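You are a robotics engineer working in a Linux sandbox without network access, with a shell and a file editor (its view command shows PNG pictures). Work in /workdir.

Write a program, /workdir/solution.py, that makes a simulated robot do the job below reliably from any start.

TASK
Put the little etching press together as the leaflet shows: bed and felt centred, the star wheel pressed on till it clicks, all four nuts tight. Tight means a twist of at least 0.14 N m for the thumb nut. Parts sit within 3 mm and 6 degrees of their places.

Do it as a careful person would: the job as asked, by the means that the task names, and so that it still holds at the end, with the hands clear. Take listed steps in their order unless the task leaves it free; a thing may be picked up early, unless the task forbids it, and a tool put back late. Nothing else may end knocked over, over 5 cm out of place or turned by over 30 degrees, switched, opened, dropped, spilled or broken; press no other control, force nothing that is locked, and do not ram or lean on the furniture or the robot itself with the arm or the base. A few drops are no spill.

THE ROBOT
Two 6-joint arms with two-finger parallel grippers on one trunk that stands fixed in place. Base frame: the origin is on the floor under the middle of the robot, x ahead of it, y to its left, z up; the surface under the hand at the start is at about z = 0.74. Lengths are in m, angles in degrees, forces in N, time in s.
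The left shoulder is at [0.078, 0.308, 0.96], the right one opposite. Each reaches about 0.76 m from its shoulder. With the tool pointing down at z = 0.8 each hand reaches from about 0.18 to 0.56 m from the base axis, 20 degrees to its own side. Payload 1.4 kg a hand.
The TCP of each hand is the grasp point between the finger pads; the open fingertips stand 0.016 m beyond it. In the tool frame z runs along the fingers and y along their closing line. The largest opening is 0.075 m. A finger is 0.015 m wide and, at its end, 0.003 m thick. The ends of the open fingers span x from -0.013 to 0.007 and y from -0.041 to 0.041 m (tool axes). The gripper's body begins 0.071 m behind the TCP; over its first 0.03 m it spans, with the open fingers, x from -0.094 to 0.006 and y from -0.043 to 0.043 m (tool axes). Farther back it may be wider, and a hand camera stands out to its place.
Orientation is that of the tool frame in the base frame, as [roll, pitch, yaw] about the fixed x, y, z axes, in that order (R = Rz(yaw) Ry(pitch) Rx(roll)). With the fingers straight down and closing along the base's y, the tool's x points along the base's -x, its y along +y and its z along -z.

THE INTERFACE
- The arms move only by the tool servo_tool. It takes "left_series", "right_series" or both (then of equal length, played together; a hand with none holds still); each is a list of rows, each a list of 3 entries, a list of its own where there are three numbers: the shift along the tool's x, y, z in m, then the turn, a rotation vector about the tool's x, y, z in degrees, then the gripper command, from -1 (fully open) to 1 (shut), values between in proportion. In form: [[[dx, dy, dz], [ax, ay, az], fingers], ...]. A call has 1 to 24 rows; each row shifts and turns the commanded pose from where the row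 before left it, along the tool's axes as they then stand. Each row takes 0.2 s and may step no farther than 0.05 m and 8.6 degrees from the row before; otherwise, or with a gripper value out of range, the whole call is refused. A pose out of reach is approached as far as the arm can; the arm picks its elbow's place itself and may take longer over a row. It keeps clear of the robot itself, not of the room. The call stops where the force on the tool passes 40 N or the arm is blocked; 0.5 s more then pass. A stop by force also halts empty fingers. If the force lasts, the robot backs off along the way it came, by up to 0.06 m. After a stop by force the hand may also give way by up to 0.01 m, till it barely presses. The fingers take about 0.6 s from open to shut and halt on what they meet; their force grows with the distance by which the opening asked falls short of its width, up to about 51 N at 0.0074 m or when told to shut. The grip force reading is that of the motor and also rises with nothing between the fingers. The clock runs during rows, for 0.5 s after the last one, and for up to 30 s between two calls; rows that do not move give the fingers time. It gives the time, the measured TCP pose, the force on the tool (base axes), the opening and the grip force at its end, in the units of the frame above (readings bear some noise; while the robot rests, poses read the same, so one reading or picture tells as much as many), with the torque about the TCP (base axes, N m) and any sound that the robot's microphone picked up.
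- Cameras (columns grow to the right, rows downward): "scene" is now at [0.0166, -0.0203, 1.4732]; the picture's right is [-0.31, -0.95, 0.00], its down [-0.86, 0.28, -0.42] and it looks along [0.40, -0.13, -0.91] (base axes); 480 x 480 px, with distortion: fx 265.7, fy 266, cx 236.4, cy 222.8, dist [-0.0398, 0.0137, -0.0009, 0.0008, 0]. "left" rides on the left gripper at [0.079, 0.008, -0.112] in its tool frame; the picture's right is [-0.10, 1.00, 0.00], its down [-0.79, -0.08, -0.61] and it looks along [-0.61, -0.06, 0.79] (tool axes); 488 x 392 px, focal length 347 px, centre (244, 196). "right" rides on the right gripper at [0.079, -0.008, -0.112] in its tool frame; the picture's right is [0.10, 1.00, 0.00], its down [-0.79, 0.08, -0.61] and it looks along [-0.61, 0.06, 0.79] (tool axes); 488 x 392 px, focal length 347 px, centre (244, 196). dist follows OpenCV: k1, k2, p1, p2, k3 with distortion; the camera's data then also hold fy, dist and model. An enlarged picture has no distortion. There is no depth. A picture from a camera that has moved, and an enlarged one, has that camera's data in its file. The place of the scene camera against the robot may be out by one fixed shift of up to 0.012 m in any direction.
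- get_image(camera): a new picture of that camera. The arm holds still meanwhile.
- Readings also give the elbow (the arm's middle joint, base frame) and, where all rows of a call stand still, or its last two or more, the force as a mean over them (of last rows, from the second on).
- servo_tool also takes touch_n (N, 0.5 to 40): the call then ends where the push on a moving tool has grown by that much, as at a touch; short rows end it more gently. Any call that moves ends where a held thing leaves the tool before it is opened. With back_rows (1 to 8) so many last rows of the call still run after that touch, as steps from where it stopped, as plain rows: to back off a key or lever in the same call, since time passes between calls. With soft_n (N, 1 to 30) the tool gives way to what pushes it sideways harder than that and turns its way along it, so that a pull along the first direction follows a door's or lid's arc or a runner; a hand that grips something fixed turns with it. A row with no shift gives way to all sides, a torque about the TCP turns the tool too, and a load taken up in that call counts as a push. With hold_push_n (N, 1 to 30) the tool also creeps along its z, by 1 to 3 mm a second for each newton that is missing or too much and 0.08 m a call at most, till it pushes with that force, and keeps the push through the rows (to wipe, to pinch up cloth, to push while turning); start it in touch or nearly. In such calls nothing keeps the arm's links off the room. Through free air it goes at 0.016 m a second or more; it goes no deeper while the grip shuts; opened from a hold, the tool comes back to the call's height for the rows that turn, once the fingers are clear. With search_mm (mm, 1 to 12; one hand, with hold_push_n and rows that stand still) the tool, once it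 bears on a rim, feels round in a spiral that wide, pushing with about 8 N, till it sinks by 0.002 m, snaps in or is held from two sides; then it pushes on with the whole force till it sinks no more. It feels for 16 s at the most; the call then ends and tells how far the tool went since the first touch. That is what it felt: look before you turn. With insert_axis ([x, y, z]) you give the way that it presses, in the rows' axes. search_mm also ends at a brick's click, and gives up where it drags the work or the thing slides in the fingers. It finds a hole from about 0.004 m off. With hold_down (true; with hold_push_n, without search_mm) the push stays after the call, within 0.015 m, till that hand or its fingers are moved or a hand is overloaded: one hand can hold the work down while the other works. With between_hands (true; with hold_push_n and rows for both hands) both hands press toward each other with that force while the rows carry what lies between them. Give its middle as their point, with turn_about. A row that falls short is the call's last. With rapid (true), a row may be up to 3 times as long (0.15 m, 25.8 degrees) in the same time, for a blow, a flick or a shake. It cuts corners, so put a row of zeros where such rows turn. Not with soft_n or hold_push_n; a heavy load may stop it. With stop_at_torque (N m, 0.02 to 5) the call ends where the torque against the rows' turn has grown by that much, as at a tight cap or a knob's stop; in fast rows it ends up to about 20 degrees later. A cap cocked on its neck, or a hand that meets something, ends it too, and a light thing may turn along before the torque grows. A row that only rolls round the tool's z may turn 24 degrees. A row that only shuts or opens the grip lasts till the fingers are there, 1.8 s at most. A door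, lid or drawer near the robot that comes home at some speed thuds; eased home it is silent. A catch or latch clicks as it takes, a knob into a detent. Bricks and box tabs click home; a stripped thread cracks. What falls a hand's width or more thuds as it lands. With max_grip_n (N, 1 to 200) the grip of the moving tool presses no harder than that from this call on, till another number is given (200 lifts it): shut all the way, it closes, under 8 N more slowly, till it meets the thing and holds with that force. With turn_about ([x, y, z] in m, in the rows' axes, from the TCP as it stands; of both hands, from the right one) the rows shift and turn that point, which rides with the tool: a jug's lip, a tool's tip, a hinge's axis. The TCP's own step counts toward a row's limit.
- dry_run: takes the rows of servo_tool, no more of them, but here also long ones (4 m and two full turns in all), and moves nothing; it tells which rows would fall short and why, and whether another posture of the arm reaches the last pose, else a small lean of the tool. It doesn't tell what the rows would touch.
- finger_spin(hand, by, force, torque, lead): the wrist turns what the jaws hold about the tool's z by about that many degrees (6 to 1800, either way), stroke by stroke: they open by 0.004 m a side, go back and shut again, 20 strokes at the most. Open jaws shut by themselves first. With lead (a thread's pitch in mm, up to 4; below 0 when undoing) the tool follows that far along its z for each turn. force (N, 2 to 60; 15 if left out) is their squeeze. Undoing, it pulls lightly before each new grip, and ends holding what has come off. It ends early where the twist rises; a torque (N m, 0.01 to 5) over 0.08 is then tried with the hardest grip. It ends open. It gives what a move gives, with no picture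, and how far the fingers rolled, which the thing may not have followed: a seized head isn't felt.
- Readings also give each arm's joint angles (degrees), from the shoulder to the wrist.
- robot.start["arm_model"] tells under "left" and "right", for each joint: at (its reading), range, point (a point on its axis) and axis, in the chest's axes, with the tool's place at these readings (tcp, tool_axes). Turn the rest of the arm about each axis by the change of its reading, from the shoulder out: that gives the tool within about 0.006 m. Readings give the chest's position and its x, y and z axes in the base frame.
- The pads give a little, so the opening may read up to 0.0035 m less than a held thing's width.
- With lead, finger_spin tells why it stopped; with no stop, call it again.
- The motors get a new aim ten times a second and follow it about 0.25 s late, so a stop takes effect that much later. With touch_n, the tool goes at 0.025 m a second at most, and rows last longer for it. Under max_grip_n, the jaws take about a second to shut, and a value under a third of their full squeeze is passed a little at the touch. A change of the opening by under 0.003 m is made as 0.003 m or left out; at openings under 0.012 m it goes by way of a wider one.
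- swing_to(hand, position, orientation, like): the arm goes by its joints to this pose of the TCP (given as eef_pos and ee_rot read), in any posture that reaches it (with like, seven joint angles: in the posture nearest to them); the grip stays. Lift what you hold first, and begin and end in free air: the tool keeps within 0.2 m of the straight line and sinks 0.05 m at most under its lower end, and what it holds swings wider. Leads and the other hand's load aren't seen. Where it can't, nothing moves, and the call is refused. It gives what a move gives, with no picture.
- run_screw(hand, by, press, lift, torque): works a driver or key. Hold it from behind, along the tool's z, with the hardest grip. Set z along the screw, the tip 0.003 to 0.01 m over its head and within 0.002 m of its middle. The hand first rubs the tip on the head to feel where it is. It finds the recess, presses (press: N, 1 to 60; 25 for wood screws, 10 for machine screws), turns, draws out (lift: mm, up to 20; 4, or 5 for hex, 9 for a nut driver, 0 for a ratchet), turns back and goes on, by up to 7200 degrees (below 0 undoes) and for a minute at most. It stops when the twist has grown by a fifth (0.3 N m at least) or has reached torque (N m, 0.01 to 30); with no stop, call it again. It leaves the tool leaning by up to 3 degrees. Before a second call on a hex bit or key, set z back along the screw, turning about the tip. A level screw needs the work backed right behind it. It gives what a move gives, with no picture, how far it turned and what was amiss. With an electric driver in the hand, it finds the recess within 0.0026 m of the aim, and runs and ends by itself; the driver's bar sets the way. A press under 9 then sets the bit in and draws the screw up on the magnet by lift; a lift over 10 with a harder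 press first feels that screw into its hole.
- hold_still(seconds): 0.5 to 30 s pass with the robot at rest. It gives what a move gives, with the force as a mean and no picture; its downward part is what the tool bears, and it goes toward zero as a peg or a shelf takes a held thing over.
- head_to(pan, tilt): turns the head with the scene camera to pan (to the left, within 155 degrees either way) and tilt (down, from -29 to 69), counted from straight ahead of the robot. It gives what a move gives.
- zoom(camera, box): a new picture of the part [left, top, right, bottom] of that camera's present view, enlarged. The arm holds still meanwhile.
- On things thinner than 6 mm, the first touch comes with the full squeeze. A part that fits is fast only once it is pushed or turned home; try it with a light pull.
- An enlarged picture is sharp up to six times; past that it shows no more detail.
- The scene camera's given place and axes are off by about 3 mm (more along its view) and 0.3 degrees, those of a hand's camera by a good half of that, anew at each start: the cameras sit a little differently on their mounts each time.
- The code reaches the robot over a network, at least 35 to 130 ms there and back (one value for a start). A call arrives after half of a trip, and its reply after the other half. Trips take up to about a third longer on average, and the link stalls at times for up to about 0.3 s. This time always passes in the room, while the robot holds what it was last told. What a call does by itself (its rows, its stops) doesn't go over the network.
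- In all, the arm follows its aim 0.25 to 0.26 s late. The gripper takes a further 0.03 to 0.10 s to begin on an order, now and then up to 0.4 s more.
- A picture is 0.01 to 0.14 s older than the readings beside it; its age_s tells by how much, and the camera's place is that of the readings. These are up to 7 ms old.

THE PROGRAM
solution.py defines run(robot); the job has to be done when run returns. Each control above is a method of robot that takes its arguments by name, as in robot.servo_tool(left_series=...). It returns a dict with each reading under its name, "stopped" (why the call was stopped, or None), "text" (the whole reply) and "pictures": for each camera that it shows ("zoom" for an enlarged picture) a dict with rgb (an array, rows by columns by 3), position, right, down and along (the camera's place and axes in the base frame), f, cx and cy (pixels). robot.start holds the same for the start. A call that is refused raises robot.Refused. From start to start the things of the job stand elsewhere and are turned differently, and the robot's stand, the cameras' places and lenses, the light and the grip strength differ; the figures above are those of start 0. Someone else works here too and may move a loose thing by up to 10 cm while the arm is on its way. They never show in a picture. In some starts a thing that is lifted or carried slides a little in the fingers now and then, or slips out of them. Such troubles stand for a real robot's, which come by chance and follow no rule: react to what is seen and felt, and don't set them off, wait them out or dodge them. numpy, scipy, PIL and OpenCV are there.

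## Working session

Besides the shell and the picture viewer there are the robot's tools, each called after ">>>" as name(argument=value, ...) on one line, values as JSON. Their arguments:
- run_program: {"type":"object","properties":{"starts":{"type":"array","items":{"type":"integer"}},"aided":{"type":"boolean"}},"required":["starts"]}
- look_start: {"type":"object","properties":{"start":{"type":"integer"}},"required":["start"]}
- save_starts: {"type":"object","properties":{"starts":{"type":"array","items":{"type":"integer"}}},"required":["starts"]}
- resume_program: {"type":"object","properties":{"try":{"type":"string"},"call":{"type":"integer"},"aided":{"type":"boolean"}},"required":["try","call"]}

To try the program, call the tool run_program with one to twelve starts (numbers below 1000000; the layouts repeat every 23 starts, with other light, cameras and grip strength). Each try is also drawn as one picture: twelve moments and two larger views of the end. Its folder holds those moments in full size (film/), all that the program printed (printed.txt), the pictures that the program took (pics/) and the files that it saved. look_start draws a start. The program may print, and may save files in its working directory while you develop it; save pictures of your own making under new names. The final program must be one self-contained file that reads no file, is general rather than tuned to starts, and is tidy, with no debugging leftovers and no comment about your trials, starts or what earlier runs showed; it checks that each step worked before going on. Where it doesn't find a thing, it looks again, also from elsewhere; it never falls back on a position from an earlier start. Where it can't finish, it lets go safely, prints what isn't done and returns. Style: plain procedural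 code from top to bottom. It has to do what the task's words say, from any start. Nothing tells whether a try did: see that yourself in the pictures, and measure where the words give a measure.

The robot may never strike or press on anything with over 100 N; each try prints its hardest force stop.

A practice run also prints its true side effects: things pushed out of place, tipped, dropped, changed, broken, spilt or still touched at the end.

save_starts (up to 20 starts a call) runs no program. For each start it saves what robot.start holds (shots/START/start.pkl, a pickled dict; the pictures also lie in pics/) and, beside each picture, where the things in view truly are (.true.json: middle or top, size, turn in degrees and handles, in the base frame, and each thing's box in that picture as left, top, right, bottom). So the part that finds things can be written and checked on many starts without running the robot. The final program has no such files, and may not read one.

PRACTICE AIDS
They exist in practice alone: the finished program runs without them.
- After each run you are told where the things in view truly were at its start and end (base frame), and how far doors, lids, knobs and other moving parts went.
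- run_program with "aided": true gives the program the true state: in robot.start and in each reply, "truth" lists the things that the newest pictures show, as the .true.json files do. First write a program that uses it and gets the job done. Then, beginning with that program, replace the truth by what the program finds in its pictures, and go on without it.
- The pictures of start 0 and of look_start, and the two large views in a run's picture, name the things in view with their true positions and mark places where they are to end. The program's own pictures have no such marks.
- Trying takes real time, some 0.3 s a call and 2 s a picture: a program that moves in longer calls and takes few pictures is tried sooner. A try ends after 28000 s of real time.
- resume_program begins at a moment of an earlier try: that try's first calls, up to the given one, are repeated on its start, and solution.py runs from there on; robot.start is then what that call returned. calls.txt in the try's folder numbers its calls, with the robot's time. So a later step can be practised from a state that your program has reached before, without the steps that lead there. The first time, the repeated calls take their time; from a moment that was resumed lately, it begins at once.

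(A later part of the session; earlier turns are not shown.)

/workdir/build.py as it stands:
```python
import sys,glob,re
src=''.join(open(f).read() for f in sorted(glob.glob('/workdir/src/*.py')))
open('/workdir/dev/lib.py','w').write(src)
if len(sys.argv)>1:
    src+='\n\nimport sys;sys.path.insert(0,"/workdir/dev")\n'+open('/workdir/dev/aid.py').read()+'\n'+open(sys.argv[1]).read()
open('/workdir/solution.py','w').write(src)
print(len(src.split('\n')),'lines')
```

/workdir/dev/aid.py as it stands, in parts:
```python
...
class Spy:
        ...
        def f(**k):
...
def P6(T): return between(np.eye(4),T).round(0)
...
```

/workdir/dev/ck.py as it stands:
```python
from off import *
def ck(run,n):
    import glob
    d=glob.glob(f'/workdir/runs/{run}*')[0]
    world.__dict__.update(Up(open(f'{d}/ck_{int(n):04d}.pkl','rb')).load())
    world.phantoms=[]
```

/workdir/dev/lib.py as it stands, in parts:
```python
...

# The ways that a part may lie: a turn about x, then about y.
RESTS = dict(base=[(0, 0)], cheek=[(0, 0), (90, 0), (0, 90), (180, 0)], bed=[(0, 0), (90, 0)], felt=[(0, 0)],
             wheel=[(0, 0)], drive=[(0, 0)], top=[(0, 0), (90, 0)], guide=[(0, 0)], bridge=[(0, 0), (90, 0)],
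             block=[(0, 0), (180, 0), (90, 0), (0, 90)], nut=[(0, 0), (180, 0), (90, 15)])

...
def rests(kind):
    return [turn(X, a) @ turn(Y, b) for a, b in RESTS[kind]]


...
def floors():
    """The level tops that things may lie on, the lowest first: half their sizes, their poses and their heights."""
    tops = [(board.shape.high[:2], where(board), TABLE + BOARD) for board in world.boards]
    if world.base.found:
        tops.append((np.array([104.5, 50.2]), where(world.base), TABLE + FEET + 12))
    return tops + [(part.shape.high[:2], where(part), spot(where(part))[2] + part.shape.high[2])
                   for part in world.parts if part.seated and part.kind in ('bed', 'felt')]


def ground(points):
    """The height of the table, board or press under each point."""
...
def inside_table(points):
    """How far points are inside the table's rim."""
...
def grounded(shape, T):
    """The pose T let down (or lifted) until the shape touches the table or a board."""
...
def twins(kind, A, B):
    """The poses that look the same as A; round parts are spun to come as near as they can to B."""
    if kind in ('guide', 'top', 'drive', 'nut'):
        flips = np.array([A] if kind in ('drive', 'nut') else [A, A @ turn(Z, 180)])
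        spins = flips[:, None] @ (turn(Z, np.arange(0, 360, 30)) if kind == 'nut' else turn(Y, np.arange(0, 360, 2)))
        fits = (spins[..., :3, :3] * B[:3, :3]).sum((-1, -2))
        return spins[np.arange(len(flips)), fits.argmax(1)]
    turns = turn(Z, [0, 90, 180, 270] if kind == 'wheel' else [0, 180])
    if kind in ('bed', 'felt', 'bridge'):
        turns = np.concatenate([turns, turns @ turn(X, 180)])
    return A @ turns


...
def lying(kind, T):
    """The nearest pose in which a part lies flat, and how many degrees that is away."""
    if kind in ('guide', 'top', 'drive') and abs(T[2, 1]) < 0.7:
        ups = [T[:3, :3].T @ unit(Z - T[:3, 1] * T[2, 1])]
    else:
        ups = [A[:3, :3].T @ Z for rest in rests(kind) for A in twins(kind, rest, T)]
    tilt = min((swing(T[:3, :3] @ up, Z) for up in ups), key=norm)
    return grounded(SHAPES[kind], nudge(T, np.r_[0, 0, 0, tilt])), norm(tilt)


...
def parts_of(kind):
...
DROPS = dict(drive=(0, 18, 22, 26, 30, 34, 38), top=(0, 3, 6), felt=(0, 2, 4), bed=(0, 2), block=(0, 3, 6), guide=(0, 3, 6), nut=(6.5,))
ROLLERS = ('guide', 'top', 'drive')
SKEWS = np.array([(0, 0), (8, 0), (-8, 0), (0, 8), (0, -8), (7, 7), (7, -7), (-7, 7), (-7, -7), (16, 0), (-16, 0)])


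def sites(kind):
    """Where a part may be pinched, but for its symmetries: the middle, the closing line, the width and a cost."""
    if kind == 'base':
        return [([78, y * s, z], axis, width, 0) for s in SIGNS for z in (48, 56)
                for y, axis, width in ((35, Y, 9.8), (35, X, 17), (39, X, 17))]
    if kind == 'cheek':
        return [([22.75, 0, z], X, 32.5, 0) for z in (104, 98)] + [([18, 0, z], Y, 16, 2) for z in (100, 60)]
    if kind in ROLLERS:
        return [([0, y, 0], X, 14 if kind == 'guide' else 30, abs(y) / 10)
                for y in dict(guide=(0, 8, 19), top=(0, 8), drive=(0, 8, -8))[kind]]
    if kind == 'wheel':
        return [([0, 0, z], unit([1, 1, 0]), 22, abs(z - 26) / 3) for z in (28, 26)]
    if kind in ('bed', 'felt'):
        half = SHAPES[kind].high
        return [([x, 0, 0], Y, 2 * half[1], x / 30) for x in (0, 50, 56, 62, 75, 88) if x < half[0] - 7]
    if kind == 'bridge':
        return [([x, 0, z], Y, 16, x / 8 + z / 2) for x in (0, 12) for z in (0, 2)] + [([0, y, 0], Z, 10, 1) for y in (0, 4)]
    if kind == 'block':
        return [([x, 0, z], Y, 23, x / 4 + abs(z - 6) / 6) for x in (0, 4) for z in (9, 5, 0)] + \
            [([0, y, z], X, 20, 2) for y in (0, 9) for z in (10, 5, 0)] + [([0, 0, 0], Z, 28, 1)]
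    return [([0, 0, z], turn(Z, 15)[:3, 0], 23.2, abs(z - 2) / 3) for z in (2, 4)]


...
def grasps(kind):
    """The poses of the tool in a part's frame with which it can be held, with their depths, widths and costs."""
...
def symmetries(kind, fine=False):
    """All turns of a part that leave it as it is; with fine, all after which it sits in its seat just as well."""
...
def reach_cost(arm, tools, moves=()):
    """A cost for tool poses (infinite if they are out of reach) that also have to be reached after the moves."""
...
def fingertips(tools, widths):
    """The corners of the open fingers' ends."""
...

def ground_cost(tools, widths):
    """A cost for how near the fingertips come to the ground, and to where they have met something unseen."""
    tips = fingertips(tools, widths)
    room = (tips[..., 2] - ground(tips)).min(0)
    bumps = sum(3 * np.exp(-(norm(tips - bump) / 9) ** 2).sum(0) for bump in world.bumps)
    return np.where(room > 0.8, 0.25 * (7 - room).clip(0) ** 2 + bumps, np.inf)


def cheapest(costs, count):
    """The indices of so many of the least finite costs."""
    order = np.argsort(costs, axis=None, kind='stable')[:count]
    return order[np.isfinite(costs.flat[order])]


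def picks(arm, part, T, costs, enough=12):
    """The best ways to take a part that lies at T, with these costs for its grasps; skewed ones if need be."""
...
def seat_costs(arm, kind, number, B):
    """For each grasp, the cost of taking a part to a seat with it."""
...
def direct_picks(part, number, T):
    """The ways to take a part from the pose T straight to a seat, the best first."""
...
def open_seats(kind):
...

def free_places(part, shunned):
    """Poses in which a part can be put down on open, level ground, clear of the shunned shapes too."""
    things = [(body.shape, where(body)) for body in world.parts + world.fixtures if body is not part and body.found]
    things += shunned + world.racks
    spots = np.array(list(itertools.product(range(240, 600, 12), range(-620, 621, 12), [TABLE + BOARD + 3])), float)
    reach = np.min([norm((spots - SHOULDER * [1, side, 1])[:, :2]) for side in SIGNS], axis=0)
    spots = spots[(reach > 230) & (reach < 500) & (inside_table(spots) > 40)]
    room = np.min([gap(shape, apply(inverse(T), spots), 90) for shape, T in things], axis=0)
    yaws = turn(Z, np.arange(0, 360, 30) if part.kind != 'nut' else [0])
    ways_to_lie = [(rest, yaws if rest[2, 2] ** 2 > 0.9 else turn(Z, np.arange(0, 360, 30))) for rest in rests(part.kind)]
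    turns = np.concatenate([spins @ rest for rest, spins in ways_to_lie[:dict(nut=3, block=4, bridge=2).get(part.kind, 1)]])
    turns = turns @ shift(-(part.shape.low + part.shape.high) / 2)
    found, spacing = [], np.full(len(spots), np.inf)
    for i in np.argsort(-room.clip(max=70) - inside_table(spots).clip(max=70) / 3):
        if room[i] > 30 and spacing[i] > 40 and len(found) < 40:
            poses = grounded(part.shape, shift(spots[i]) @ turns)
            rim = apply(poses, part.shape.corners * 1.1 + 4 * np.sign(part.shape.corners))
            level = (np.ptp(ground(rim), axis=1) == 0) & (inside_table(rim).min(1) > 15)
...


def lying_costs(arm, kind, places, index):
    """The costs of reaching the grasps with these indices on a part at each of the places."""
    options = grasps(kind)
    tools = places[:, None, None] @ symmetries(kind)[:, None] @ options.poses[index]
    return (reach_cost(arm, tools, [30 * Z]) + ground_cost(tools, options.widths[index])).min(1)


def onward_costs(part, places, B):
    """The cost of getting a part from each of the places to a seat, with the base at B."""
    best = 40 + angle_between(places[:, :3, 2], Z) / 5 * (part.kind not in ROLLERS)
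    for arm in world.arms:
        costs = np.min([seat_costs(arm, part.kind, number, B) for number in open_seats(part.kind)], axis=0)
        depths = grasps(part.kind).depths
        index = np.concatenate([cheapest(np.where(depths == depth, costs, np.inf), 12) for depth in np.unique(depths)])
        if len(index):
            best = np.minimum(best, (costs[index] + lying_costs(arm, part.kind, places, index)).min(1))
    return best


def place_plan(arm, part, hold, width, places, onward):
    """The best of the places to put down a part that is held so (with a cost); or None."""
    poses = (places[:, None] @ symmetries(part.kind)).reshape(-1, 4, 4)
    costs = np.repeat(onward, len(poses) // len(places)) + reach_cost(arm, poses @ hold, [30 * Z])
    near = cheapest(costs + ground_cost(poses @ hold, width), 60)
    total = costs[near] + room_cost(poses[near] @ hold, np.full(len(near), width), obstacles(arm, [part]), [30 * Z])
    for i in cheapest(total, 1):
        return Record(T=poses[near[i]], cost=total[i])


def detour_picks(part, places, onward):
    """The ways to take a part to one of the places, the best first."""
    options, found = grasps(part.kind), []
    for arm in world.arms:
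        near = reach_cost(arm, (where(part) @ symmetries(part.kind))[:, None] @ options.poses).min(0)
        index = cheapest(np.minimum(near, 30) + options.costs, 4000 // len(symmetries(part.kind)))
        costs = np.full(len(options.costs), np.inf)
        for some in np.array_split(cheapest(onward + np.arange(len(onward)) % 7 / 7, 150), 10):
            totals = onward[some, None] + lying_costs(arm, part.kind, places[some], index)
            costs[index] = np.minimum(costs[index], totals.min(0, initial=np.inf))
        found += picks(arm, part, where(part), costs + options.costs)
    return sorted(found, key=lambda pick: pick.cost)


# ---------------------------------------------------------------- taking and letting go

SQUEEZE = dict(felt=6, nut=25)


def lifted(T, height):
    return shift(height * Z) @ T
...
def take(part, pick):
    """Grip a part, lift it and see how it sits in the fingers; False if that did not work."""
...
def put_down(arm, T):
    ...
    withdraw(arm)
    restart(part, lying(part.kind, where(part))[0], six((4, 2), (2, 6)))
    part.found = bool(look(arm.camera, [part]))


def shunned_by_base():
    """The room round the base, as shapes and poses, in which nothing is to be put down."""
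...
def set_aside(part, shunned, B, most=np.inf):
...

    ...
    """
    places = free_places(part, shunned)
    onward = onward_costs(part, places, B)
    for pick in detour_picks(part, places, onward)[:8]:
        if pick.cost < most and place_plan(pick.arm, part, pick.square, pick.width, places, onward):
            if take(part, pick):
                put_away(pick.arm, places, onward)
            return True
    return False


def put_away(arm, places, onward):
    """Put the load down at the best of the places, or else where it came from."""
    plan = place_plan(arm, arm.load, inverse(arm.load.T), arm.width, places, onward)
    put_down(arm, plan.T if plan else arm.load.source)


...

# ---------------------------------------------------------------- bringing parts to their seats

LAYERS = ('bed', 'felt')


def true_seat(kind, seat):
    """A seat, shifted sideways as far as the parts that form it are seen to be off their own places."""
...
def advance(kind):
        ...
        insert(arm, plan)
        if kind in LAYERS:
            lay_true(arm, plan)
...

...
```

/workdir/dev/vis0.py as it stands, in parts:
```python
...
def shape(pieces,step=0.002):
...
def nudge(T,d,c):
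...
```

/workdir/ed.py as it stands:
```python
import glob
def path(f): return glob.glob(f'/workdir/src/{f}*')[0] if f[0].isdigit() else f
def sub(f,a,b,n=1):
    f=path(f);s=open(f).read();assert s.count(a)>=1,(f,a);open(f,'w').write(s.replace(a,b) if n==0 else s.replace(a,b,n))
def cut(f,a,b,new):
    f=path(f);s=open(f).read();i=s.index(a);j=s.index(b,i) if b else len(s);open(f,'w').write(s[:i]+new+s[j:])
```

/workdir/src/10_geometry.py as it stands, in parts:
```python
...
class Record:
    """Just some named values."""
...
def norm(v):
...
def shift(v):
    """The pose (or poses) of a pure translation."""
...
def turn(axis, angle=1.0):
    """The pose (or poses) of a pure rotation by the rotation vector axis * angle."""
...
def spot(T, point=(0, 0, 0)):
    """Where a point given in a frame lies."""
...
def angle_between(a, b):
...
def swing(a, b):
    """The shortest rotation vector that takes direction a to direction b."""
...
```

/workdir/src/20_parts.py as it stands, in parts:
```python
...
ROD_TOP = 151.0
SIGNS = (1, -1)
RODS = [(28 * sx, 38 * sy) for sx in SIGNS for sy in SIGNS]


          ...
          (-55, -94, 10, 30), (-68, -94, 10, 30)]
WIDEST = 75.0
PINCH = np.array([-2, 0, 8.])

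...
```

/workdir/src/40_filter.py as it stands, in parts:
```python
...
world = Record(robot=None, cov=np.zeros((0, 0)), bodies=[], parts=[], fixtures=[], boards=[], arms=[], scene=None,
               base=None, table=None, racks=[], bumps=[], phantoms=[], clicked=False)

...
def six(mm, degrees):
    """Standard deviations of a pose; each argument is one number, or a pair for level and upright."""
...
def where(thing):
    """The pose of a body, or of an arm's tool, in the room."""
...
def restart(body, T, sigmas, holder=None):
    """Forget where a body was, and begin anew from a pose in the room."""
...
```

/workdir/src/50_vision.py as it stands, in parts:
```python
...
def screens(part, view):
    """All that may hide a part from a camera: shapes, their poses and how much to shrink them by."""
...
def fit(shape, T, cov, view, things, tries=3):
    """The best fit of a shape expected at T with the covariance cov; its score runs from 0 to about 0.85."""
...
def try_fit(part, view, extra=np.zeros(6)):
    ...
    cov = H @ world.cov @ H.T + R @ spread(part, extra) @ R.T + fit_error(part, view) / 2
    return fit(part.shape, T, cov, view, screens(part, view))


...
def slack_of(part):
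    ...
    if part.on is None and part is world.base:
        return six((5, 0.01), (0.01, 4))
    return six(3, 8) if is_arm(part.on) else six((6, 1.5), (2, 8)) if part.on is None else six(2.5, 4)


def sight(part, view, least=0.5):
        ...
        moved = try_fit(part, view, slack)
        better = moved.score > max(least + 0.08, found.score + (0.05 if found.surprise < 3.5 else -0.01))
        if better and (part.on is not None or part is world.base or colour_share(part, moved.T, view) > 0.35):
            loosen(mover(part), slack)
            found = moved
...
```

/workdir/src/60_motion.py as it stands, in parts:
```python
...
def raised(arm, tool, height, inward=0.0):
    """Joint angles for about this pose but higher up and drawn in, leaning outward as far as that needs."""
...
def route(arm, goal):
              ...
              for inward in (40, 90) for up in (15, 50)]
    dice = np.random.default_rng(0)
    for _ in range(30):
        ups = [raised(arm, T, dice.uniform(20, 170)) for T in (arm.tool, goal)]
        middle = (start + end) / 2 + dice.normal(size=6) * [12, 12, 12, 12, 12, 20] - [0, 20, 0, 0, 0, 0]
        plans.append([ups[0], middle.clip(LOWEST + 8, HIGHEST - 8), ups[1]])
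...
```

```bash
cd /workdir; awk '/grip drive/{n++} n>=1 && n<=3' runs/037_start23/printed.txt | grep -E "grip|lower|push_in|line_up|TEXT|TROUBLE" | grep -v "stops so far" | sed -E 's/ +/ /g' | cut -c1-210 | head -75; grep -h "push_in" runs/03[3-7]*/printed.txt | wc -l
```

```text
[295 t602] grip drive right True cost 17.4 open 29.4 hold [ 0. -11. 12. -122. 122. 11.] lean 10 
[307 t622] line_up miss [ 0.2 -0.4 -89.5 0.3 0. -0.1] 
[313 t628] lower False drop 30.0 miss [ -2.6 -1.9 -77.5 4.7 0. 3.1] 
[325 t652] line_up miss [ -0.2 -0.3 -88.9 -0.1 0. -0.1] 
[331 t659] lower False drop 30.0 miss [ -2.3 -2.2 -76.9 4.7 0. 2.3] 
[339 t671] line_up miss [ 0.6 -0.9 -87.2 0.1 0. 0.2] 
[348 t680] lower False drop 30.0 miss [ -1.7 -1.4 -78.5 7. 0. 3. ] cpu4
[356 t692] line_up miss [ 0.2 1.5 -87.3 -0.2 0. -0.3] 
[359 t694] lower False drop 30.0 miss [ -0.3 0.7 -82.4 0.1 0. 0.3] 
[369 t710] line_up miss [ -1.5 -0.5 -88.7 0.3 0. -0. ] 
[372 t712] lower False drop 30.0 miss [ -1.8 -0.1 -83.1 1. 0. 0.9] 
[383 t731] line_up miss [ 1.6 0. -88.7 0.2 0. -0.1] 
[390 t738] lower False drop 30.0 miss [ -0.7 -1.9 -66.6 -0.2 0. 0.2] 
[398 t751] line_up miss [ -0.6 1.1 -87.1 0.1 0. -0.1] 
[405 t758] lower False drop 30.0 miss [ -0.5 -1.8 -67. -0.4 0. 0.4] 
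[421 t793] line_up miss [ 0.2 0.8 -87. 0.1 0. 0. ] 
[425 t804] TEXT servo_tool the right tool went since the first touch: [-0.0012, 0.0015, -0.0187]
[425 t804] push_in stopped in row 10 (right hand): it sank and bears again, or (8,) F [-1.23 -0.06 3.47] T [-0.3 0.32 -0.04] miss [ 2.9 -4.9 -62.9 1.3 0. -0.6] 
[431 t808] lower False drop 30.0 miss [ 0.3 -2.5 -63.4 2.6 0. 0.7] cpu4
[441 t826] line_up miss [ -0.5 -1.5 -87.5 0.3 0. 0.2] 
[448 t833] lower False drop 30.0 miss [ -0.2 -1.2 -67.9 0.1 0. 0.4] 
[459 t852] line_up miss [ 0.4 1.3 -88.4 -0. 0. -0.2] 
[466 t859] lower False drop 30.0 miss [ -0.5 -0.9 -69. -1.1 0. 0.3] 
[476 t876] line_up miss [ 2.4 -0.9 -87.8 0. 0. 0. ] 
[483 t883] lower False drop 30.0 miss [ -0.1 -1.1 -67.9 -0. 0. 0.5] 
[493 t900] line_up miss [ -1.4 0.5 -88.5 -0. 0. -0.3] 
[500 t907] lower False drop 30.0 miss [ -0.3 -0.9 -68.1 -0.5 0. 0.2] 
[511 t926] line_up miss [ 3.3 0.7 -86.2 0.4 0. -0.2] 
[518 t933] lower False drop 30.0 miss [ -0.4 -0.8 -68.3 -0.4 0. 0.3] 
[528 t950] line_up miss [ -1.4 -0.3 -87.9 0.2 0. -0. ] 
[532 t971] TEXT servo_tool the right tool went since the first touch: [-0.0021, 0.0051, -0.002]
[532 t971] push_in None (8,) F [-2.77 -2.49 5.6 ] T [-0.31 0.11 -0.19] miss [-10.1 -12. -83.4 -4.9 0. 3.7] 
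[535 t973] lower False drop 30.0 miss [ -9.6 -14.6 -83.4 -6.4 0. 0.2] 
[536 t976] TROUBLE the drive does not go in ['mount', 'advance', 'advance', 'insert']
[556 t1017] grip drive right True cost 17.4 open 29.1 hold [ -2. -11. 12. -118. 116. 0.] lean 9 
[570 t1045] line_up miss [ 0.1 0.2 -88.3 -0.1 0. -0.2] 
[579 t1054] lower False drop 26.0 miss [ -2.7 -0.9 -78. 5. 0. 2.6] cpu4
[591 t1079] line_up miss [ -0. -0.6 -88.8 -0.2 0. -0.1] 
[594 t1082] lower False drop 26.0 miss [ -0.7 -0.2 -80.6 1. 0. 0. ] 
[602 t1093] line_up miss [ -0.3 -0.7 -88.5 -0. 0. 0.1] 
[605 t1095] lower False drop 26.0 miss [ -1.3 0.7 -80.2 1. 0. 0.1] 
[615 t1112] line_up miss [ 1.1 1.8 -88.2 -0.2 0. -0. ] 
[624 t1120] lower False drop 26.0 miss [ -1.9 1.3 -79.1 6.7 0. 3.6] 
[633 t1134] line_up miss [ -1.1 0.3 -87.9 -0.1 0. -0. ] 
[640 t1141] lower False drop 26.0 miss [ -0.2 -1.1 -49.8 0. 0. 0.6] 
[650 t1159] line_up miss [ 1. -0.3 -88.4 -0.1 0. 0. ] 
[657 t1167] lower False drop 26.0 miss [ 0.3 -0.6 -50.3 -0.2 0. 0.7] 
[668 t1188] line_up miss [ -0.7 2.2 -88.3 0. 0. -0. ] 
[671 t1190] lower False drop 26.0 miss [ -0.3 2. -82.3 1.2 0. 0.3] 
[686 t1221] line_up miss [ 0.1 -0.3 -88.5 -0. 0. 0. ] 
[690 t1230] TEXT servo_tool the right tool went since the first touch: [-0.0052, 0.0009, -0.0092]
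[690 t1230] push_in stopped in row 10 (right hand): it sank and bears again, or (8,) F [-2.69 -0.76 5.48] T [-0.12 0.04 -0.01] miss [ 4.4 -1.1 -74.2 0.3 0. 0.6] 
[696 t1234] lower False drop 26.0 miss [ 3.9 -0.7 -72.7 6.9 0. 4.3] 
[707 t1253] line_up miss [ -0.4 -2.2 -87.9 0.2 0. 0.2] 
[714 t1260] lower False drop 26.0 miss [ -2. -1.5 -72.6 -0.6 0. 0.9] 
[725 t1279] line_up miss [ -1.2 0.7 -92. -0.6 0. -0.1] 
[732 t1286] lower False drop 26.0 miss [ -3.2 -0.9 -73.8 -0.6 0. 0.7] 
[741 t1300] line_up miss [ 2.6 -1.5 -88.9 0.2 0. -0.1] 
[748 t1307] lower False drop 26.0 miss [ -0.1 -0.6 -73.7 -0.7 0. 0.8] 
[759 t1326] line_up miss [ -3.4 -0.8 -90.2 -0.6 0. -0.1] 
[766 t1332] lower False drop 26.0 miss [ -2.7 -0.8 -73.9 -0.8 0. 0.5] 
[776 t1348] line_up miss [ 2.7 1.4 -87.2 0.2 0. -0.1] 
[783 t1354] lower False drop 26.0 miss [ -2.8 -0.7 -74.1 -0.5 0. 0.7] 
[791 t1366] line_up miss [ -1.2 -1.4 -87.5 0.3 0. -0. ] 
[798 t1372] lower False drop 26.0 miss [ -2.7 -0.8 -73.7 -0.4 0. 0.6] 
[799 t1375] TROUBLE the drive does not go in ['mount', 'advance', 'advance', 'insert']
[819 t1418] grip drive right True cost 17.4 open 29.4 hold [ -4. -11. 11. -114. 110. -10.] lean 10 
[832 t1444] line_up miss [ 0.7 0.4 -89.4 0. 0. -0.1] 
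[841 t1452] lower False drop 34.0 miss [ -1.8 -1.1 -76.6 6.2 0. 1.6] 
[854 t1478] line_up miss [ 0. -0.2 -89.2 -0.2 0. 0. ] 
[863 t1485] lower False drop 34.0 miss [ -1.6 1.6 -78.7 7.6 0. 5.3] 
[874 t1503] line_up miss [ 0.6 -0.8 -88.7 0.1 0. 0.1] 
[881 t1511] lower False drop 34.0 miss [ -0.3 -0.9 -53.9 -0.2 0. 0.5] 
[891 t1529] line_up miss [ 0.8 0.9 -88.6 -0.1 0. -0.1] 
[894 t1531] lower False drop 34.0 miss [ -0.7 0.7 -82.4 -0.5 0. 0.1] 
26
```

```bash
cd /workdir; for r in 037_start18 037_start22 037_start23 037_start21; do echo == $r; awk '/grip felt/{n++} /grip top/{n=-99} n>=1' runs/$r/printed.txt | grep -E "grip|lower|measure|line_up|release|TROUBLE" | tail -12| sed -E 's/ +/ /g' | cut -c1-170; grep -E "\] centre|END" runs/$r/printed.txt | cut -c1-500; done
```

```text
== 037_start18
[547 t1048] grip felt left True cost 12.7 open 53.6 hold [ 63. 0. 15. 0. 180. 0.] lean 1 
[552 t1063] measure True felt miss [ 1.3 -0.3 -66.4 -0.2 -0.3 -0. ] in hand [ 63. -0. 15. -1. -180. -0.] 
[555 t1065] measure True felt miss [ -0.4 -1.3 -52.7 0.1 -0.3 -0.5] in hand [ 63. -0. 15. -1. -180. -0.] 
[558 t1069] measure True felt miss [ 0.6 1.4 -47.7 0.1 -0.1 0. ] in hand [ 63. -1. 15. 1. 180. 0.] 
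[559 t1072] line_up miss [ 0.4 -0.3 -48.2 -0.1 -0.2 0. ] 
[563 t1078] measure True felt miss [ 0.7 0.8 -2.7 0.5 -0.6 -0.3] in hand [ 63. -1. 15. 1. 180. 0.] 
[563 t1078] lower True drop 4.0 miss [ 0.7 0.8 -2.7 0.5 -0.6 -0.3] 
[567 t1082] measure True felt miss [ 4.4 2.9 -3.2 0.6 -0.4 0. ] in hand [ 64. -1. 15. 1. 179. 0.] 
[571 t1086] measure True felt miss [-6.5 0.1 -6.9 0.1 0.4 0. ] in hand [ 64. -1. 15. 1. 179. 0.] 
[575 t1091] measure True felt miss [ 0.3 0.3 -6.7 0.2 0.1 -0.5] in hand [ 64. -1. 15. 1. 179. 0.] 
[580 t1096] measure True felt miss [ 1.1 1.4 0.7 -3.7 0.6 0.2] in hand 
[580 t1096] release 0 [('felt', array([ 1.1, 1.4, 0.7, -3.7, 0.6, 0.2]))] 
[1177 t2320] centre [[-4.5, -0.2, 0.0], [-4.0, -2.9, 0.0]]
[1212 t2378] centre [[-0.3, 0.3, 0.0], [0.4, -2.8, 0.0]]
[1237 t2430] centre [[0.3, 0.3, 0.0], [0.1, -1.9, 0.0]]
[1264 t2483] centre [[-0.5, 0.6, 0.0], [0.5, -2.8, 0.0]]
[1488 t2885] centre [[-0.1, 0.3, 0.0], [0.3, -3.0, 0.0]]
[1517 t2939] centre [[-0.6, 0.6, 0.0], [0.5, -2.0, 0.0]]
[1517 t2939] END [('cheek', [0.7, -0.9, 0.4]), ('cheek', [0.3, -0.1, 0.2]), ('bed', [0.6, -0.6, 0.4]), ('bridge', [0.9, 0.4, 0.7]), ('bridge', [1.1, -0.9, 1.3]), ('felt', [-0.5, 2.0, 1.1]), ('guide', [-0.8, 1.6, -0.6]), ('guide', [1.5, 0.5, -0.2]), ('drive', [0.4, -0.2, 0.8]), ('top', [-0.6, 0.3, 0.4]), ('wheel', [0.0, -0.3, 0.1]), ('block', [0.7, 0.3, 0.8]), ('block', [0.6, 0.3, 0.3]), ('nut', [-0.8, 0.6, -2.5]), ('nut', [-0.1, 0.7, -1.4]), ('nut', [-0.4, 0.4, -2.0]), ('nut', [-0.1, 0.6, -1.8])
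== 037_start22
[446 t823] grip felt right True cost 12.9 open 53.4 hold [ -59. 0. 12. -179. 0. 16.] lean 11 
[465 t846] grip felt right True cost 14.0 open 53.4 hold [ -59. 0. 12. -179. 0. 16.] lean 10 
[484 t868] grip felt right True cost 15.5 open 53.4 hold [ -60. 0. 15. -179. 0. 16.] lean 10 
[489 t881] measure True felt miss [ 2.8 -1.4 -67.8 -0.5 -0. 0. ] in hand [ 62. -1. 5. 179. -1. -16.] 
[492 t883] measure True felt miss [ 1.1 0.1 -54. 0.7 -0.1 -0.1] in hand [ 62. -1. 4. -179. 1. 16.] 
[495 t887] measure True felt miss [ 1.1 -0.3 -48. 0.1 -0.4 0. ] in hand [ 62. -1. 4. -179. 0. 16.] 
[496 t890] line_up miss [ 0.2 0.6 -49.2 -0.3 -0.1 -0.1] 
[500 t895] measure True felt miss [ 0.5 -0.3 -4.3 -0.4 1.8 0.1] in hand [ 62. -1. 5. -179. 0. 14.] 
[500 t895] lower True drop 4.0 miss [ 0.5 -0.3 -4.3 -0.4 1.8 0.1] 
[505 t900] measure True felt miss [ 0.7 -0.2 0.7 0. 1.2 0.1] in hand 
[505 t900] release 0 [('felt', array([ 0.7, -0.2, 0.7, 0. , 1.2, 0.1]))] 
[1195 t2304] centre [[-2.1, -0.1, 0.0], [-1.9, 1.4, 0.0]]
[1227 t2366] centre [[-1.2, -0.0, 0.0], [-0.8, 0.3, 0.0]]
[1508 t2893] centre [[-0.5, -0.6, 0.0], [-1.7, 1.2, 0.0]]
[1508 t2893] END [('cheek', [-0.6, 0.7, -0.1]), ('cheek', [-0.7, -0.6, -0.2]), ('bed', [0.5, 0.6, 2.9]), ('bridge', [-0.5, -0.3, 0.4]), ('bridge', [-0.4, -0.6, 0.4]), ('felt', [1.7, -1.2, -0.8]), ('guide', [1.1, -1.5, -1.2]), ('guide', [0.0, -0.1, -0.6]), ('drive', [-0.2, 0.4, 1.5]), ('top', [0.3, 1.0, 0.8]), ('wheel', [0.4, -0.2, -1.8]), ('block', [-0.8, -0.2, 0.0]), ('block', [-0.0, 0.1, 0.6]), ('nut', [0.4, 1.3, -1.9]), ('nut', [0.3, 0.3, -1.7]), ('nut', [-0.2, 0.5, -2.1]), ('nut', [1.0, 0.4,
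== 037_start23
[1281 t2198] grip felt right True cost 11.3 open 53.8 hold [ -57. 0. 15. -180. 0. 0.] lean 0 
[1286 t2210] measure True felt miss [ -1.3 1.5 -68.4 -0.3 -0.5 -0.4] in hand [ 58. -2. 14. -180. 2. -0.] 
[1289 t2213] measure True felt miss [ 0.9 1. -53.2 0.5 -0.2 -0.1] in hand [ 58. -2. 14. -179. 2. -0.] 
[1292 t2216] measure True felt miss [ 0.3 -1.4 -48.4 0. -0. 0.2] in hand [ 58. -2. 14. -179. 2. -0.] 
[1296 t2226] line_up miss [ -0.1 1. -47.7 -0.1 0.3 -0.1] 
[1300 t2231] measure True felt miss [ 1. -0.3 -2.5 0.3 1. -0.1] in hand [ 58. -2. 15. -179. 2. -2.] 
[1300 t2231] lower True drop 4.0 miss [ 1. -0.3 -2.5 0.3 1. -0.1] 
[1304 t2235] measure True felt miss [ 1.2 -0.4 -6.7 0.3 -0.4 0.4] in hand [ 58. -2. 15. -179. 2. -2.] 
[1308 t2239] measure True felt miss [-0.5 1.2 -8.8 0. -0.7 -0.1] in hand [ 58. -2. 15. -179. 2. -1.] 
[1312 t2243] measure True felt miss [ 0.8 0.2 -3. -0.1 0.7 -0.2] in hand [ 58. -2. 16. -179. 2. -3.] 
[1316 t2247] measure True felt miss [ 1.5 0.3 1. 0.4 1.7 -0.2] in hand 
[1316 t2247] release 0 [('felt', array([ 1.5, 0.3, 1. , 0.4, 1.7, -0.2]))] 
[2025 t3765] centre [[2.3, 0.5, 0.0], [-0.9, 0.5, 0.0]]
[2048 t3815] centre [[0.6, 0.3, 0.0], [-0.5, 0.1, 0.0]]
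[2330 t4441] centre [[0.4, -0.0, 0.0], [-0.9, -0.2, 0.0]]
[2330 t4441] END [('cheek', [-0.1, -0.6, 0.0]), ('cheek', [-0.2, 0.7, -0.4]), ('bed', [-0.4, 0.0, 2.1]), ('bridge', [-0.6, -1.0, 1.7]), ('bridge', [2.5, -1.8, -14.8]), ('felt', [0.9, 0.2, 1.9]), ('guide', [0.9, -1.8, -0.9]), ('guide', [-0.3, 1.2, -0.3]), ('drive', [0.1, -1.4, 0.6]), ('top', [0.0, 1.9, 0.1]), ('wheel', [0.6, -0.1, -1.2]), ('block', [-0.1, 1.2, 0.2]), ('block', [-0.8, -0.1, -0.1]), ('nut', [-0.8, 0.4, 0.6]), ('nut', [-0.3, -0.2, -1.4]), ('nut', [1.1, -0.9, 1.2]), ('nut', [-0.1, 0.
== 037_start21
[445 t853] measure True felt miss [ 3.7 4.1 -58.2 0.5 -0.4 0.4] in hand [ -50. -0. 43. -174. -1. 46.] 
[448 t856] measure True felt miss [ -0.2 -0.6 -46.8 -0.3 -0.1 -0.1] in hand [ -50. -0. 43. -174. -1. 46.] 
[451 t864] line_up miss [ 0.5 -0.4 -49.3 -0.2 0.1 -0. ] 
[455 t869] measure True felt miss [-4.8 -1. -2.7 -0.3 -0.5 0.4] in hand [ -50. -0. 43. -174. -1. 46.] 
[458 t872] measure True felt miss [-3.3 -0.5 -1.7 -0.4 0.5 0.1] in hand [ -50. -0. 43. -174. -1. 46.] 
[458 t872] lower True drop 0.0 miss [-3.3 -0.5 -1.7 -0.4 0.5 0.1] cpu3
[462 t877] measure True felt miss [-2.1 -1.6 -2.3 -0.3 0.5 0.1] in hand [ -50. -0. 43. -174. -1. 46.] 
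[466 t881] measure True felt miss [ 1. -0.2 -1.4 -0.3 0.6 -0.1] in hand [ -50. -0. 43. -174. -1. 46.] 
[470 t885] measure True felt miss [-0.2 1.9 -3.4 0.2 -0.8 -0.1] in hand [ -50. -0. 43. -174. -1. 46.] 
[475 t890] measure True felt miss [ 0.1 1.5 -3.8 0.4 0.2 0.1] in hand [ -50. -0. 43. -174. -1. 46.] 
[480 t896] measure True felt miss [-0.6 1.1 -0.9 -0. -0.1 -0.1] in hand 
[480 t896] release 0 [('felt', array([-0.6, 1.1, -0.9, -0. , -0.1, -0.1]))] 
[648 t1162] END [('cheek', [0.8, -0.7, -0.1]), ('cheek', [0.6, 0.5, -0.6]), ('bed', [3.8, 2.1, -0.4]), ('bridge', [0.5, -1.0, -1.5]), ('felt', [-0.6, 1.2, -1.0]), ('guide', [0.2, -0.2, -0.3]), ('guide', [-0.1, -0.7, -0.4]), ('drive', [-0.9, -0.0, -1.6]), ('top', [0.2, -0.9, 0.1]), ('wheel', [0.0, 1.7, 0.2]), ('block', [0.0, -0.1, -0.3]), ('block', [0.3, 0.2, 0.1])]
```

```bash
cd /workdir; cp -r src src_037; python3 - <<'E'
from ed import *
# rests: about x after a spin about z
sub('55',"""# The ways that a part may lie: a turn about x, then about y.
RESTS = dict(base=[(0, 0)], cheek=[(0, 0), (90, 0), (0, 90), (180, 0)], bed=[(0, 0), (90, 0)], felt=[(0, 0)],""",
"""# The ways that a part may lie: its tilt about x, after a spin about z.
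RESTS = dict(base=[(0, 0)], cheek=[(0, 0), (90, 0), (90, 90), (180, 0)], bed=[(0, 0), (90, 0)], felt=[(0, 0)],""")
sub('55',"block=[(0, 0), (180, 0), (90, 0), (0, 90)]","block=[(0, 0), (180, 0), (90, 0), (90, 90)]")
sub('55',"return [turn(X, a) @ turn(Y, b) for a, b in RESTS[kind]]","return [turn(X, tilt) @ turn(Z, spin) for tilt, spin in RESTS[kind]]")
# rollers
sub('70',"ROLLERS = ('guide', 'top', 'drive')\n","")
sub('20',"SIGNS = (1, -1)\n","SIGNS = (1, -1)\nROLLERS = ('guide', 'top', 'drive')\n")
sub('55',"if kind in ('guide', 'top', 'drive', 'nut'):","if kind in ROLLERS + ('nut',):")
sub('55',"if kind in ('guide', 'top', 'drive') and abs","if kind in ROLLERS and abs")
sub('50',"""    return fit(part.shape, T, cov, view, screens(part, view))
""","""    no_spin = np.eye(6) - np.outer(*2 * [np.r_[0 * Z, T[:3, 1]]]) * (part.kind in ROLLERS)
    return fit(part.shape, T, no_spin @ cov @ no_spin, view, screens(part, view))
""")
sub('50',"""        return six((5, 0.01), (0.01, 4))
""","""        return six((5, 0.01), (0.01, 4))
    if part.seated and part.kind in ('bridge', 'nut'):
        return six((0.4, 1.5), 3)
""")
sub('50',"""        better = moved.score > max(least + 0.08, found.score + (0.05 if found.surprise < 3.5 else -0.01))
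""","""        better = moved.score > max(least + 0.08, found.score + (0.05 if found.surprise < 3.5 else -0.01))
        better &= moved.surprise < 3.5 or part.kind in LAYERS or not part.seated
""")
sub('85',"LAYERS = ('bed', 'felt')\n\n\n","")
sub('85',"their seats\n\ndef","their seats\n\ndef") if False else None
sub('20',"ROLLERS = ('guide', 'top', 'drive')\n","ROLLERS = ('guide', 'top', 'drive')\nLAYERS = ('bed', 'felt')\n")
sub('55',"part.seated and part.kind in ('bed', 'felt')]","part.seated and part.kind in LAYERS]")
sub('70',"if kind in ('bed', 'felt'):","if kind in LAYERS:")
# ground cost with the gripper's bulges
cut('70','def ground_cost','def cheapest','''def ground_cost(tools, widths):
    """A cost for how near the gripper comes to the ground, and its fingertips to where they have met something unseen."""
    tips = fingertips(tools, widths)
    floor = ground(tips)
    bulges = tools[..., 2, :] @ np.array([[x, s * y, z, 1] for x, y, z in BULGES for s in SIGNS]).T
    room = np.minimum((tips[..., 2] - floor).min(0), bulges.min(-1) - floor.min(0))
    bumps = sum(3 * np.exp(-(norm(tips - bump) / 9) ** 2).sum(0) for bump in world.bumps)
    return np.where(room > 0.8, 0.25 * (7 - room).clip(0) ** 2 + bumps, np.inf)


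''')
sub('20',"WIDEST = 75.0\n","# The corners of the gripper that come nearest to the ground as it leans.\nBULGES = [(-94, 48, -55), (19, 50, -68), (107, 26, -115)]\nWIDEST = 75.0\n")
sub('72',"""    yaws = turn(Z, np.arange(0, 360, 30) if part.kind != 'nut' else [0])
    ways_to_lie = [(rest, yaws if rest[2, 2] ** 2 > 0.9 else turn(Z, np.arange(0, 360, 30))) for rest in rests(part.kind)]
    turns = np.concatenate([spins @ rest for rest, spins in ways_to_lie[:dict(nut=3, block=4, bridge=2).get(part.kind, 1)]])
    turns = turns @ shift(-(part.shape.low + part.shape.high) / 2)
""","""    ways_to_lie = RESTS[part.kind] + TILTS[part.kind] if part.kind in TILTS else [(0, 0)]
    turns = np.concatenate([turn(Z, np.arange(0, 360, 30)) @ turn(X, tilt) @ turn(Z, spin) for tilt, spin in ways_to_lie])
    turns = turns @ shift(-(part.shape.low + part.shape.high) / 2)
""")
sub('72',"def free_places(",'''# Small parts are turned upright in stages; let go with these tilts and spins, they still fall upright.
TILTS = dict(nut=[(28, 15)], block=[(15, 0), (12, 90)], bridge=[(46, 0)])


def fallen(part, poses):
    """The poses in which a part comes to rest when it is let go at these."""
    tilt = swing(poses[..., :3, 2] * np.sign(poses[..., 2:3, 2]), Z)
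    tilt *= norm(tilt)[..., None] < 55
    return grounded(part.shape, nudge(poses, np.concatenate([0 * tilt, tilt], axis=-1)))


def free_places(''')
cut('72','def lying_costs','def place_plan','''def lying_costs(arm, kind, places, index):
    """The costs of reaching the grasps with these indices on a part at each of the places."""
    options, rows = grasps(kind), []
    holds = symmetries(kind)[:, None] @ options.poses[index]
    for some in np.array_split(places, len(places) * holds.size // 2000000 + 1):
        tools = some[:, None, None] @ holds
        steep = tools[..., 2, 2] < -0.25
        costs = np.full(steep.shape, np.inf)
        costs[steep] = ground_cost(tools[steep], np.broadcast_to(options.widths[index], steep.shape)[steep])
        costs[costs < np.inf] += reach_cost(arm, tools[costs < np.inf], [30 * Z])
        rows.append(costs.min(1))
    return np.concatenate(rows)


def onward_costs(part, places, B):
    """The cost of getting a part that is let go at each of the places to a seat, with the base at B."""
    lies = fallen(part, places)
    best = 40 + angle_between(lies[:, :3, 2], Z) / 5 * (part.kind not in ROLLERS)
    for arm in world.arms:
        costs = np.min([seat_costs(arm, part.kind, number, B) for number in open_seats(part.kind)], axis=0)
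        depths = grasps(part.kind).depths
        index = np.concatenate([cheapest(np.where(depths == depth, costs, np.inf), 12) for depth in np.unique(depths)])
        if len(index):
            best = np.minimum(best, (costs[index] + lying_costs(arm, part.kind, lies, index)).min(1))
    return best + 3 * (angle_between(lies[:, :3, 2], places[:, :3, 2]) > 5)


''')
cut('72','def detour_picks',None,'''def detour_picks(part, places, onward):
    """The ways to take a part to one of the places, the best first.

    Where the part would lie on its side or head, the onward cost is lowered to that of turning it further from there.
    """
    options, T = grasps(part.kind), where(part)
    near = np.min([reach_cost(arm, (T @ symmetries(part.kind))[:, None] @ options.poses).min(0) for arm in world.arms], axis=0)
    index = cheapest(np.minimum(near, 30) + options.costs, 8000 // len(symmetries(part.kind)))
    chance = world.dice.random(len(places))
    awkward = places[:, 2, 2] < 0.5
    some = np.r_[cheapest(np.where(awkward, np.inf, onward + 8 * chance), 200), cheapest(np.where(awkward, chance, np.inf), 150)]
    tables = np.array([lying_costs(arm, part.kind, places[some], index) for arm in world.arms])
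    for _ in range(3):
        after = (tables + onward[some, None]).min(1) + options.costs[index]
        further = 12 + (tables + after[:, None]).min((0, 2))
        onward[some] = np.where(awkward[some], np.minimum(onward[some], further), onward[some])
    costs = np.full((2, len(options.costs)), np.inf)
    costs[:, index] = after
    return sorted([pick for arm, row in zip(world.arms, costs) for pick in picks(arm, part, T, row)], key=lambda pick: pick.cost)
''')
sub('40',"phantoms=[], clicked=False)","phantoms=[], clicked=False, dice=np.random.default_rng(0))")
sub('60',"""    dice = np.random.default_rng(0)
    for _ in range(30):
        ups = [raised(arm, T, dice.uniform(20, 170)) for T in (arm.tool, goal)]
        middle = (start + end) / 2 + dice.normal(""","""    for _ in range(30):
        ups = [raised(arm, T, world.dice.uniform(20, 170)) for T in (arm.tool, goal)]
        middle = (start + end) / 2 + world.dice.normal(""")
cut('75',"    places = free_places(part, shunned)\n    onward = onward_costs(part, places, B)","def put_away",'''    places = free_places(part, shunned)
    onward = onward_costs(part, places, B)
    best = Record(cost=most, pick=None)
    for pick in detour_picks(part, places, onward)[:16]:
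        plan = place_plan(pick.arm, part, pick.square, pick.width, places, onward) if pick.cost < best.cost - 3 else None
        if plan and max(pick.cost, pick.own + plan.cost) < best.cost:
            best = Record(cost=max(pick.cost, pick.own + plan.cost), pick=pick)
    if best.pick and take(part, best.pick):
        put_away(best.pick.arm, places, onward)
    return bool(best.pick)


''')
sub('75',"restart(part, lying(part.kind, where(part))[0], six((4, 2), (2, 6)))","restart(part, lying(part.kind, fallen(part, where(part)))[0], six((4, 2), (2, 6)))")
E
sed -n 1,12p src/85*.py; python3 build.py
cat > dev/t2.py <<'E'
from ck import *
import glob,time
for run,c,k in (('037_start21',625,'bridge'),('037_start30',683,'block'),('037_start20',764,'nut')):
    c=min((int(f[-8:-4]) for f in glob.glob(f'/workdir/runs/{run}/ck_*')),key=lambda n:abs(n-c));ck(run,c)
    p=[p for p in parts_of(k) if not p.seated][0];p.found=True;T=where(p);print(run,c,P6(T),T[2,:3].round(2),'edge',inside_table(spot(T)),'ground',ground(spot(T)[None]))
    if k=='nut': p.T=lying(k,p.T)[0]
    for rep in range(4):
        t0=time.process_time()
        pl=free_places(p,shunned_by_base());ow=onward_costs(p,pl,where(world.base));t1=time.process_time();print(' places',len(pl),ow.min(),round(t1-t0))
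        dp=detour_picks(p,pl,ow);t2=time.process_time()
        print(' detour',[round(c.cost) for c in dp[:8]],round(t2-t1))
        best=None
        for pick in dp[:8]:
            plan=place_plan(pick.arm,p,pick.square,pick.width,pl,ow)
            if plan and (not best or pick.own+plan.cost<best[0]): best=(pick.own+plan.cost,pick,plan)
        if not best: break
        _,pick,plan=best
        print('  ',pick.arm.name,round(pick.cost),round(pick.own),'hold',P6(pick.hold),'lean',angle_between((where(p)@pick.hold)[:3,2],-Z).round(),'->',round(plan.cost),P6(plan.T),plan.T[2,:3].round(2),'lean',angle_between((plan.T@pick.square)[:3,2],-Z).round())
        p.T=fallen(p,plan.T)
        d=direct_picks(p,open_seats(k)[0],p.T);print('   direct',[round(c.cost) for c in d[:3]])
        if d: break
E
cd dev; time python3 t2.py
```

```text
# ---------------------------------------------------------------- bringing parts to their seats

def true_seat(kind, seat):
    """A seat, shifted sideways as far as the parts that form it are seen to be off their own places."""
    offsets = []
    for host in mounted():
        if (kind, host.kind) == ('felt', 'bed'):
            return shift((spot(host.T) - spot(host.T).clip(-1, 1)) * X) @ seat
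        if (kind, host.kind) == ('wheel', 'drive'):
            offsets.append(spot(host.T, -70 * Y) - spot(SEATS['drive'][0], -70 * Y))
3122 lines
037_start21 625 [512. 308. 761.  82.  45.  45.] [-0.  1.  0.] edge 211.79388168080976 ground [749.]
 places 930 10.2318922462938 1
 detour [23, 23, 23, 23, 24, 24, 25, 25] 1
   left 23 0 hold [   1.   19.   -0.   -0. -127.  127.] lean 0.0 -> 18 [480. 544. 749.  28.  48. 112.] [0.   0.72 0.69] lean 44.0
   direct [10, 10, 11]
037_start30 683 [ 295.   64.  750.  125.    5. -125.] [-1. -0.  0.] edge 7.342128652821486 ground [740.]
 places 2600 1.241388493859523 4
 detour [13, 13, 13, 13, 14, 14, 14, 14] 5
   left 14 0 hold [-16.   0.   6. 127.  -0. 127.] lean 0.0 -> 11 [480. 496. 750.  69.  69. -69.] [-1. -0.  0.] lean 0.0
   direct [7, 7, 7]
037_start20 764 [ 480.  484.  752.   80.  -94. -124.] [-0.6   0.8   0.01] edge 139.7743910296744 ground [740.]
 places 1782 4.7533590464619335 6
 detour [12, 12, 13, 13, 13, 13, 13, 13] 6
   left 12 1 hold [ -8.   8.   9.  47. 113. -27.] lean 30.0 -> 9 [432. 364. 749.  11.  27.  44.] [-0.33  0.33  0.88] lean 32.0
   direct [5, 5, 5]
real	0m16.478s
user	0m24.919s
sys	0m0.374s
```

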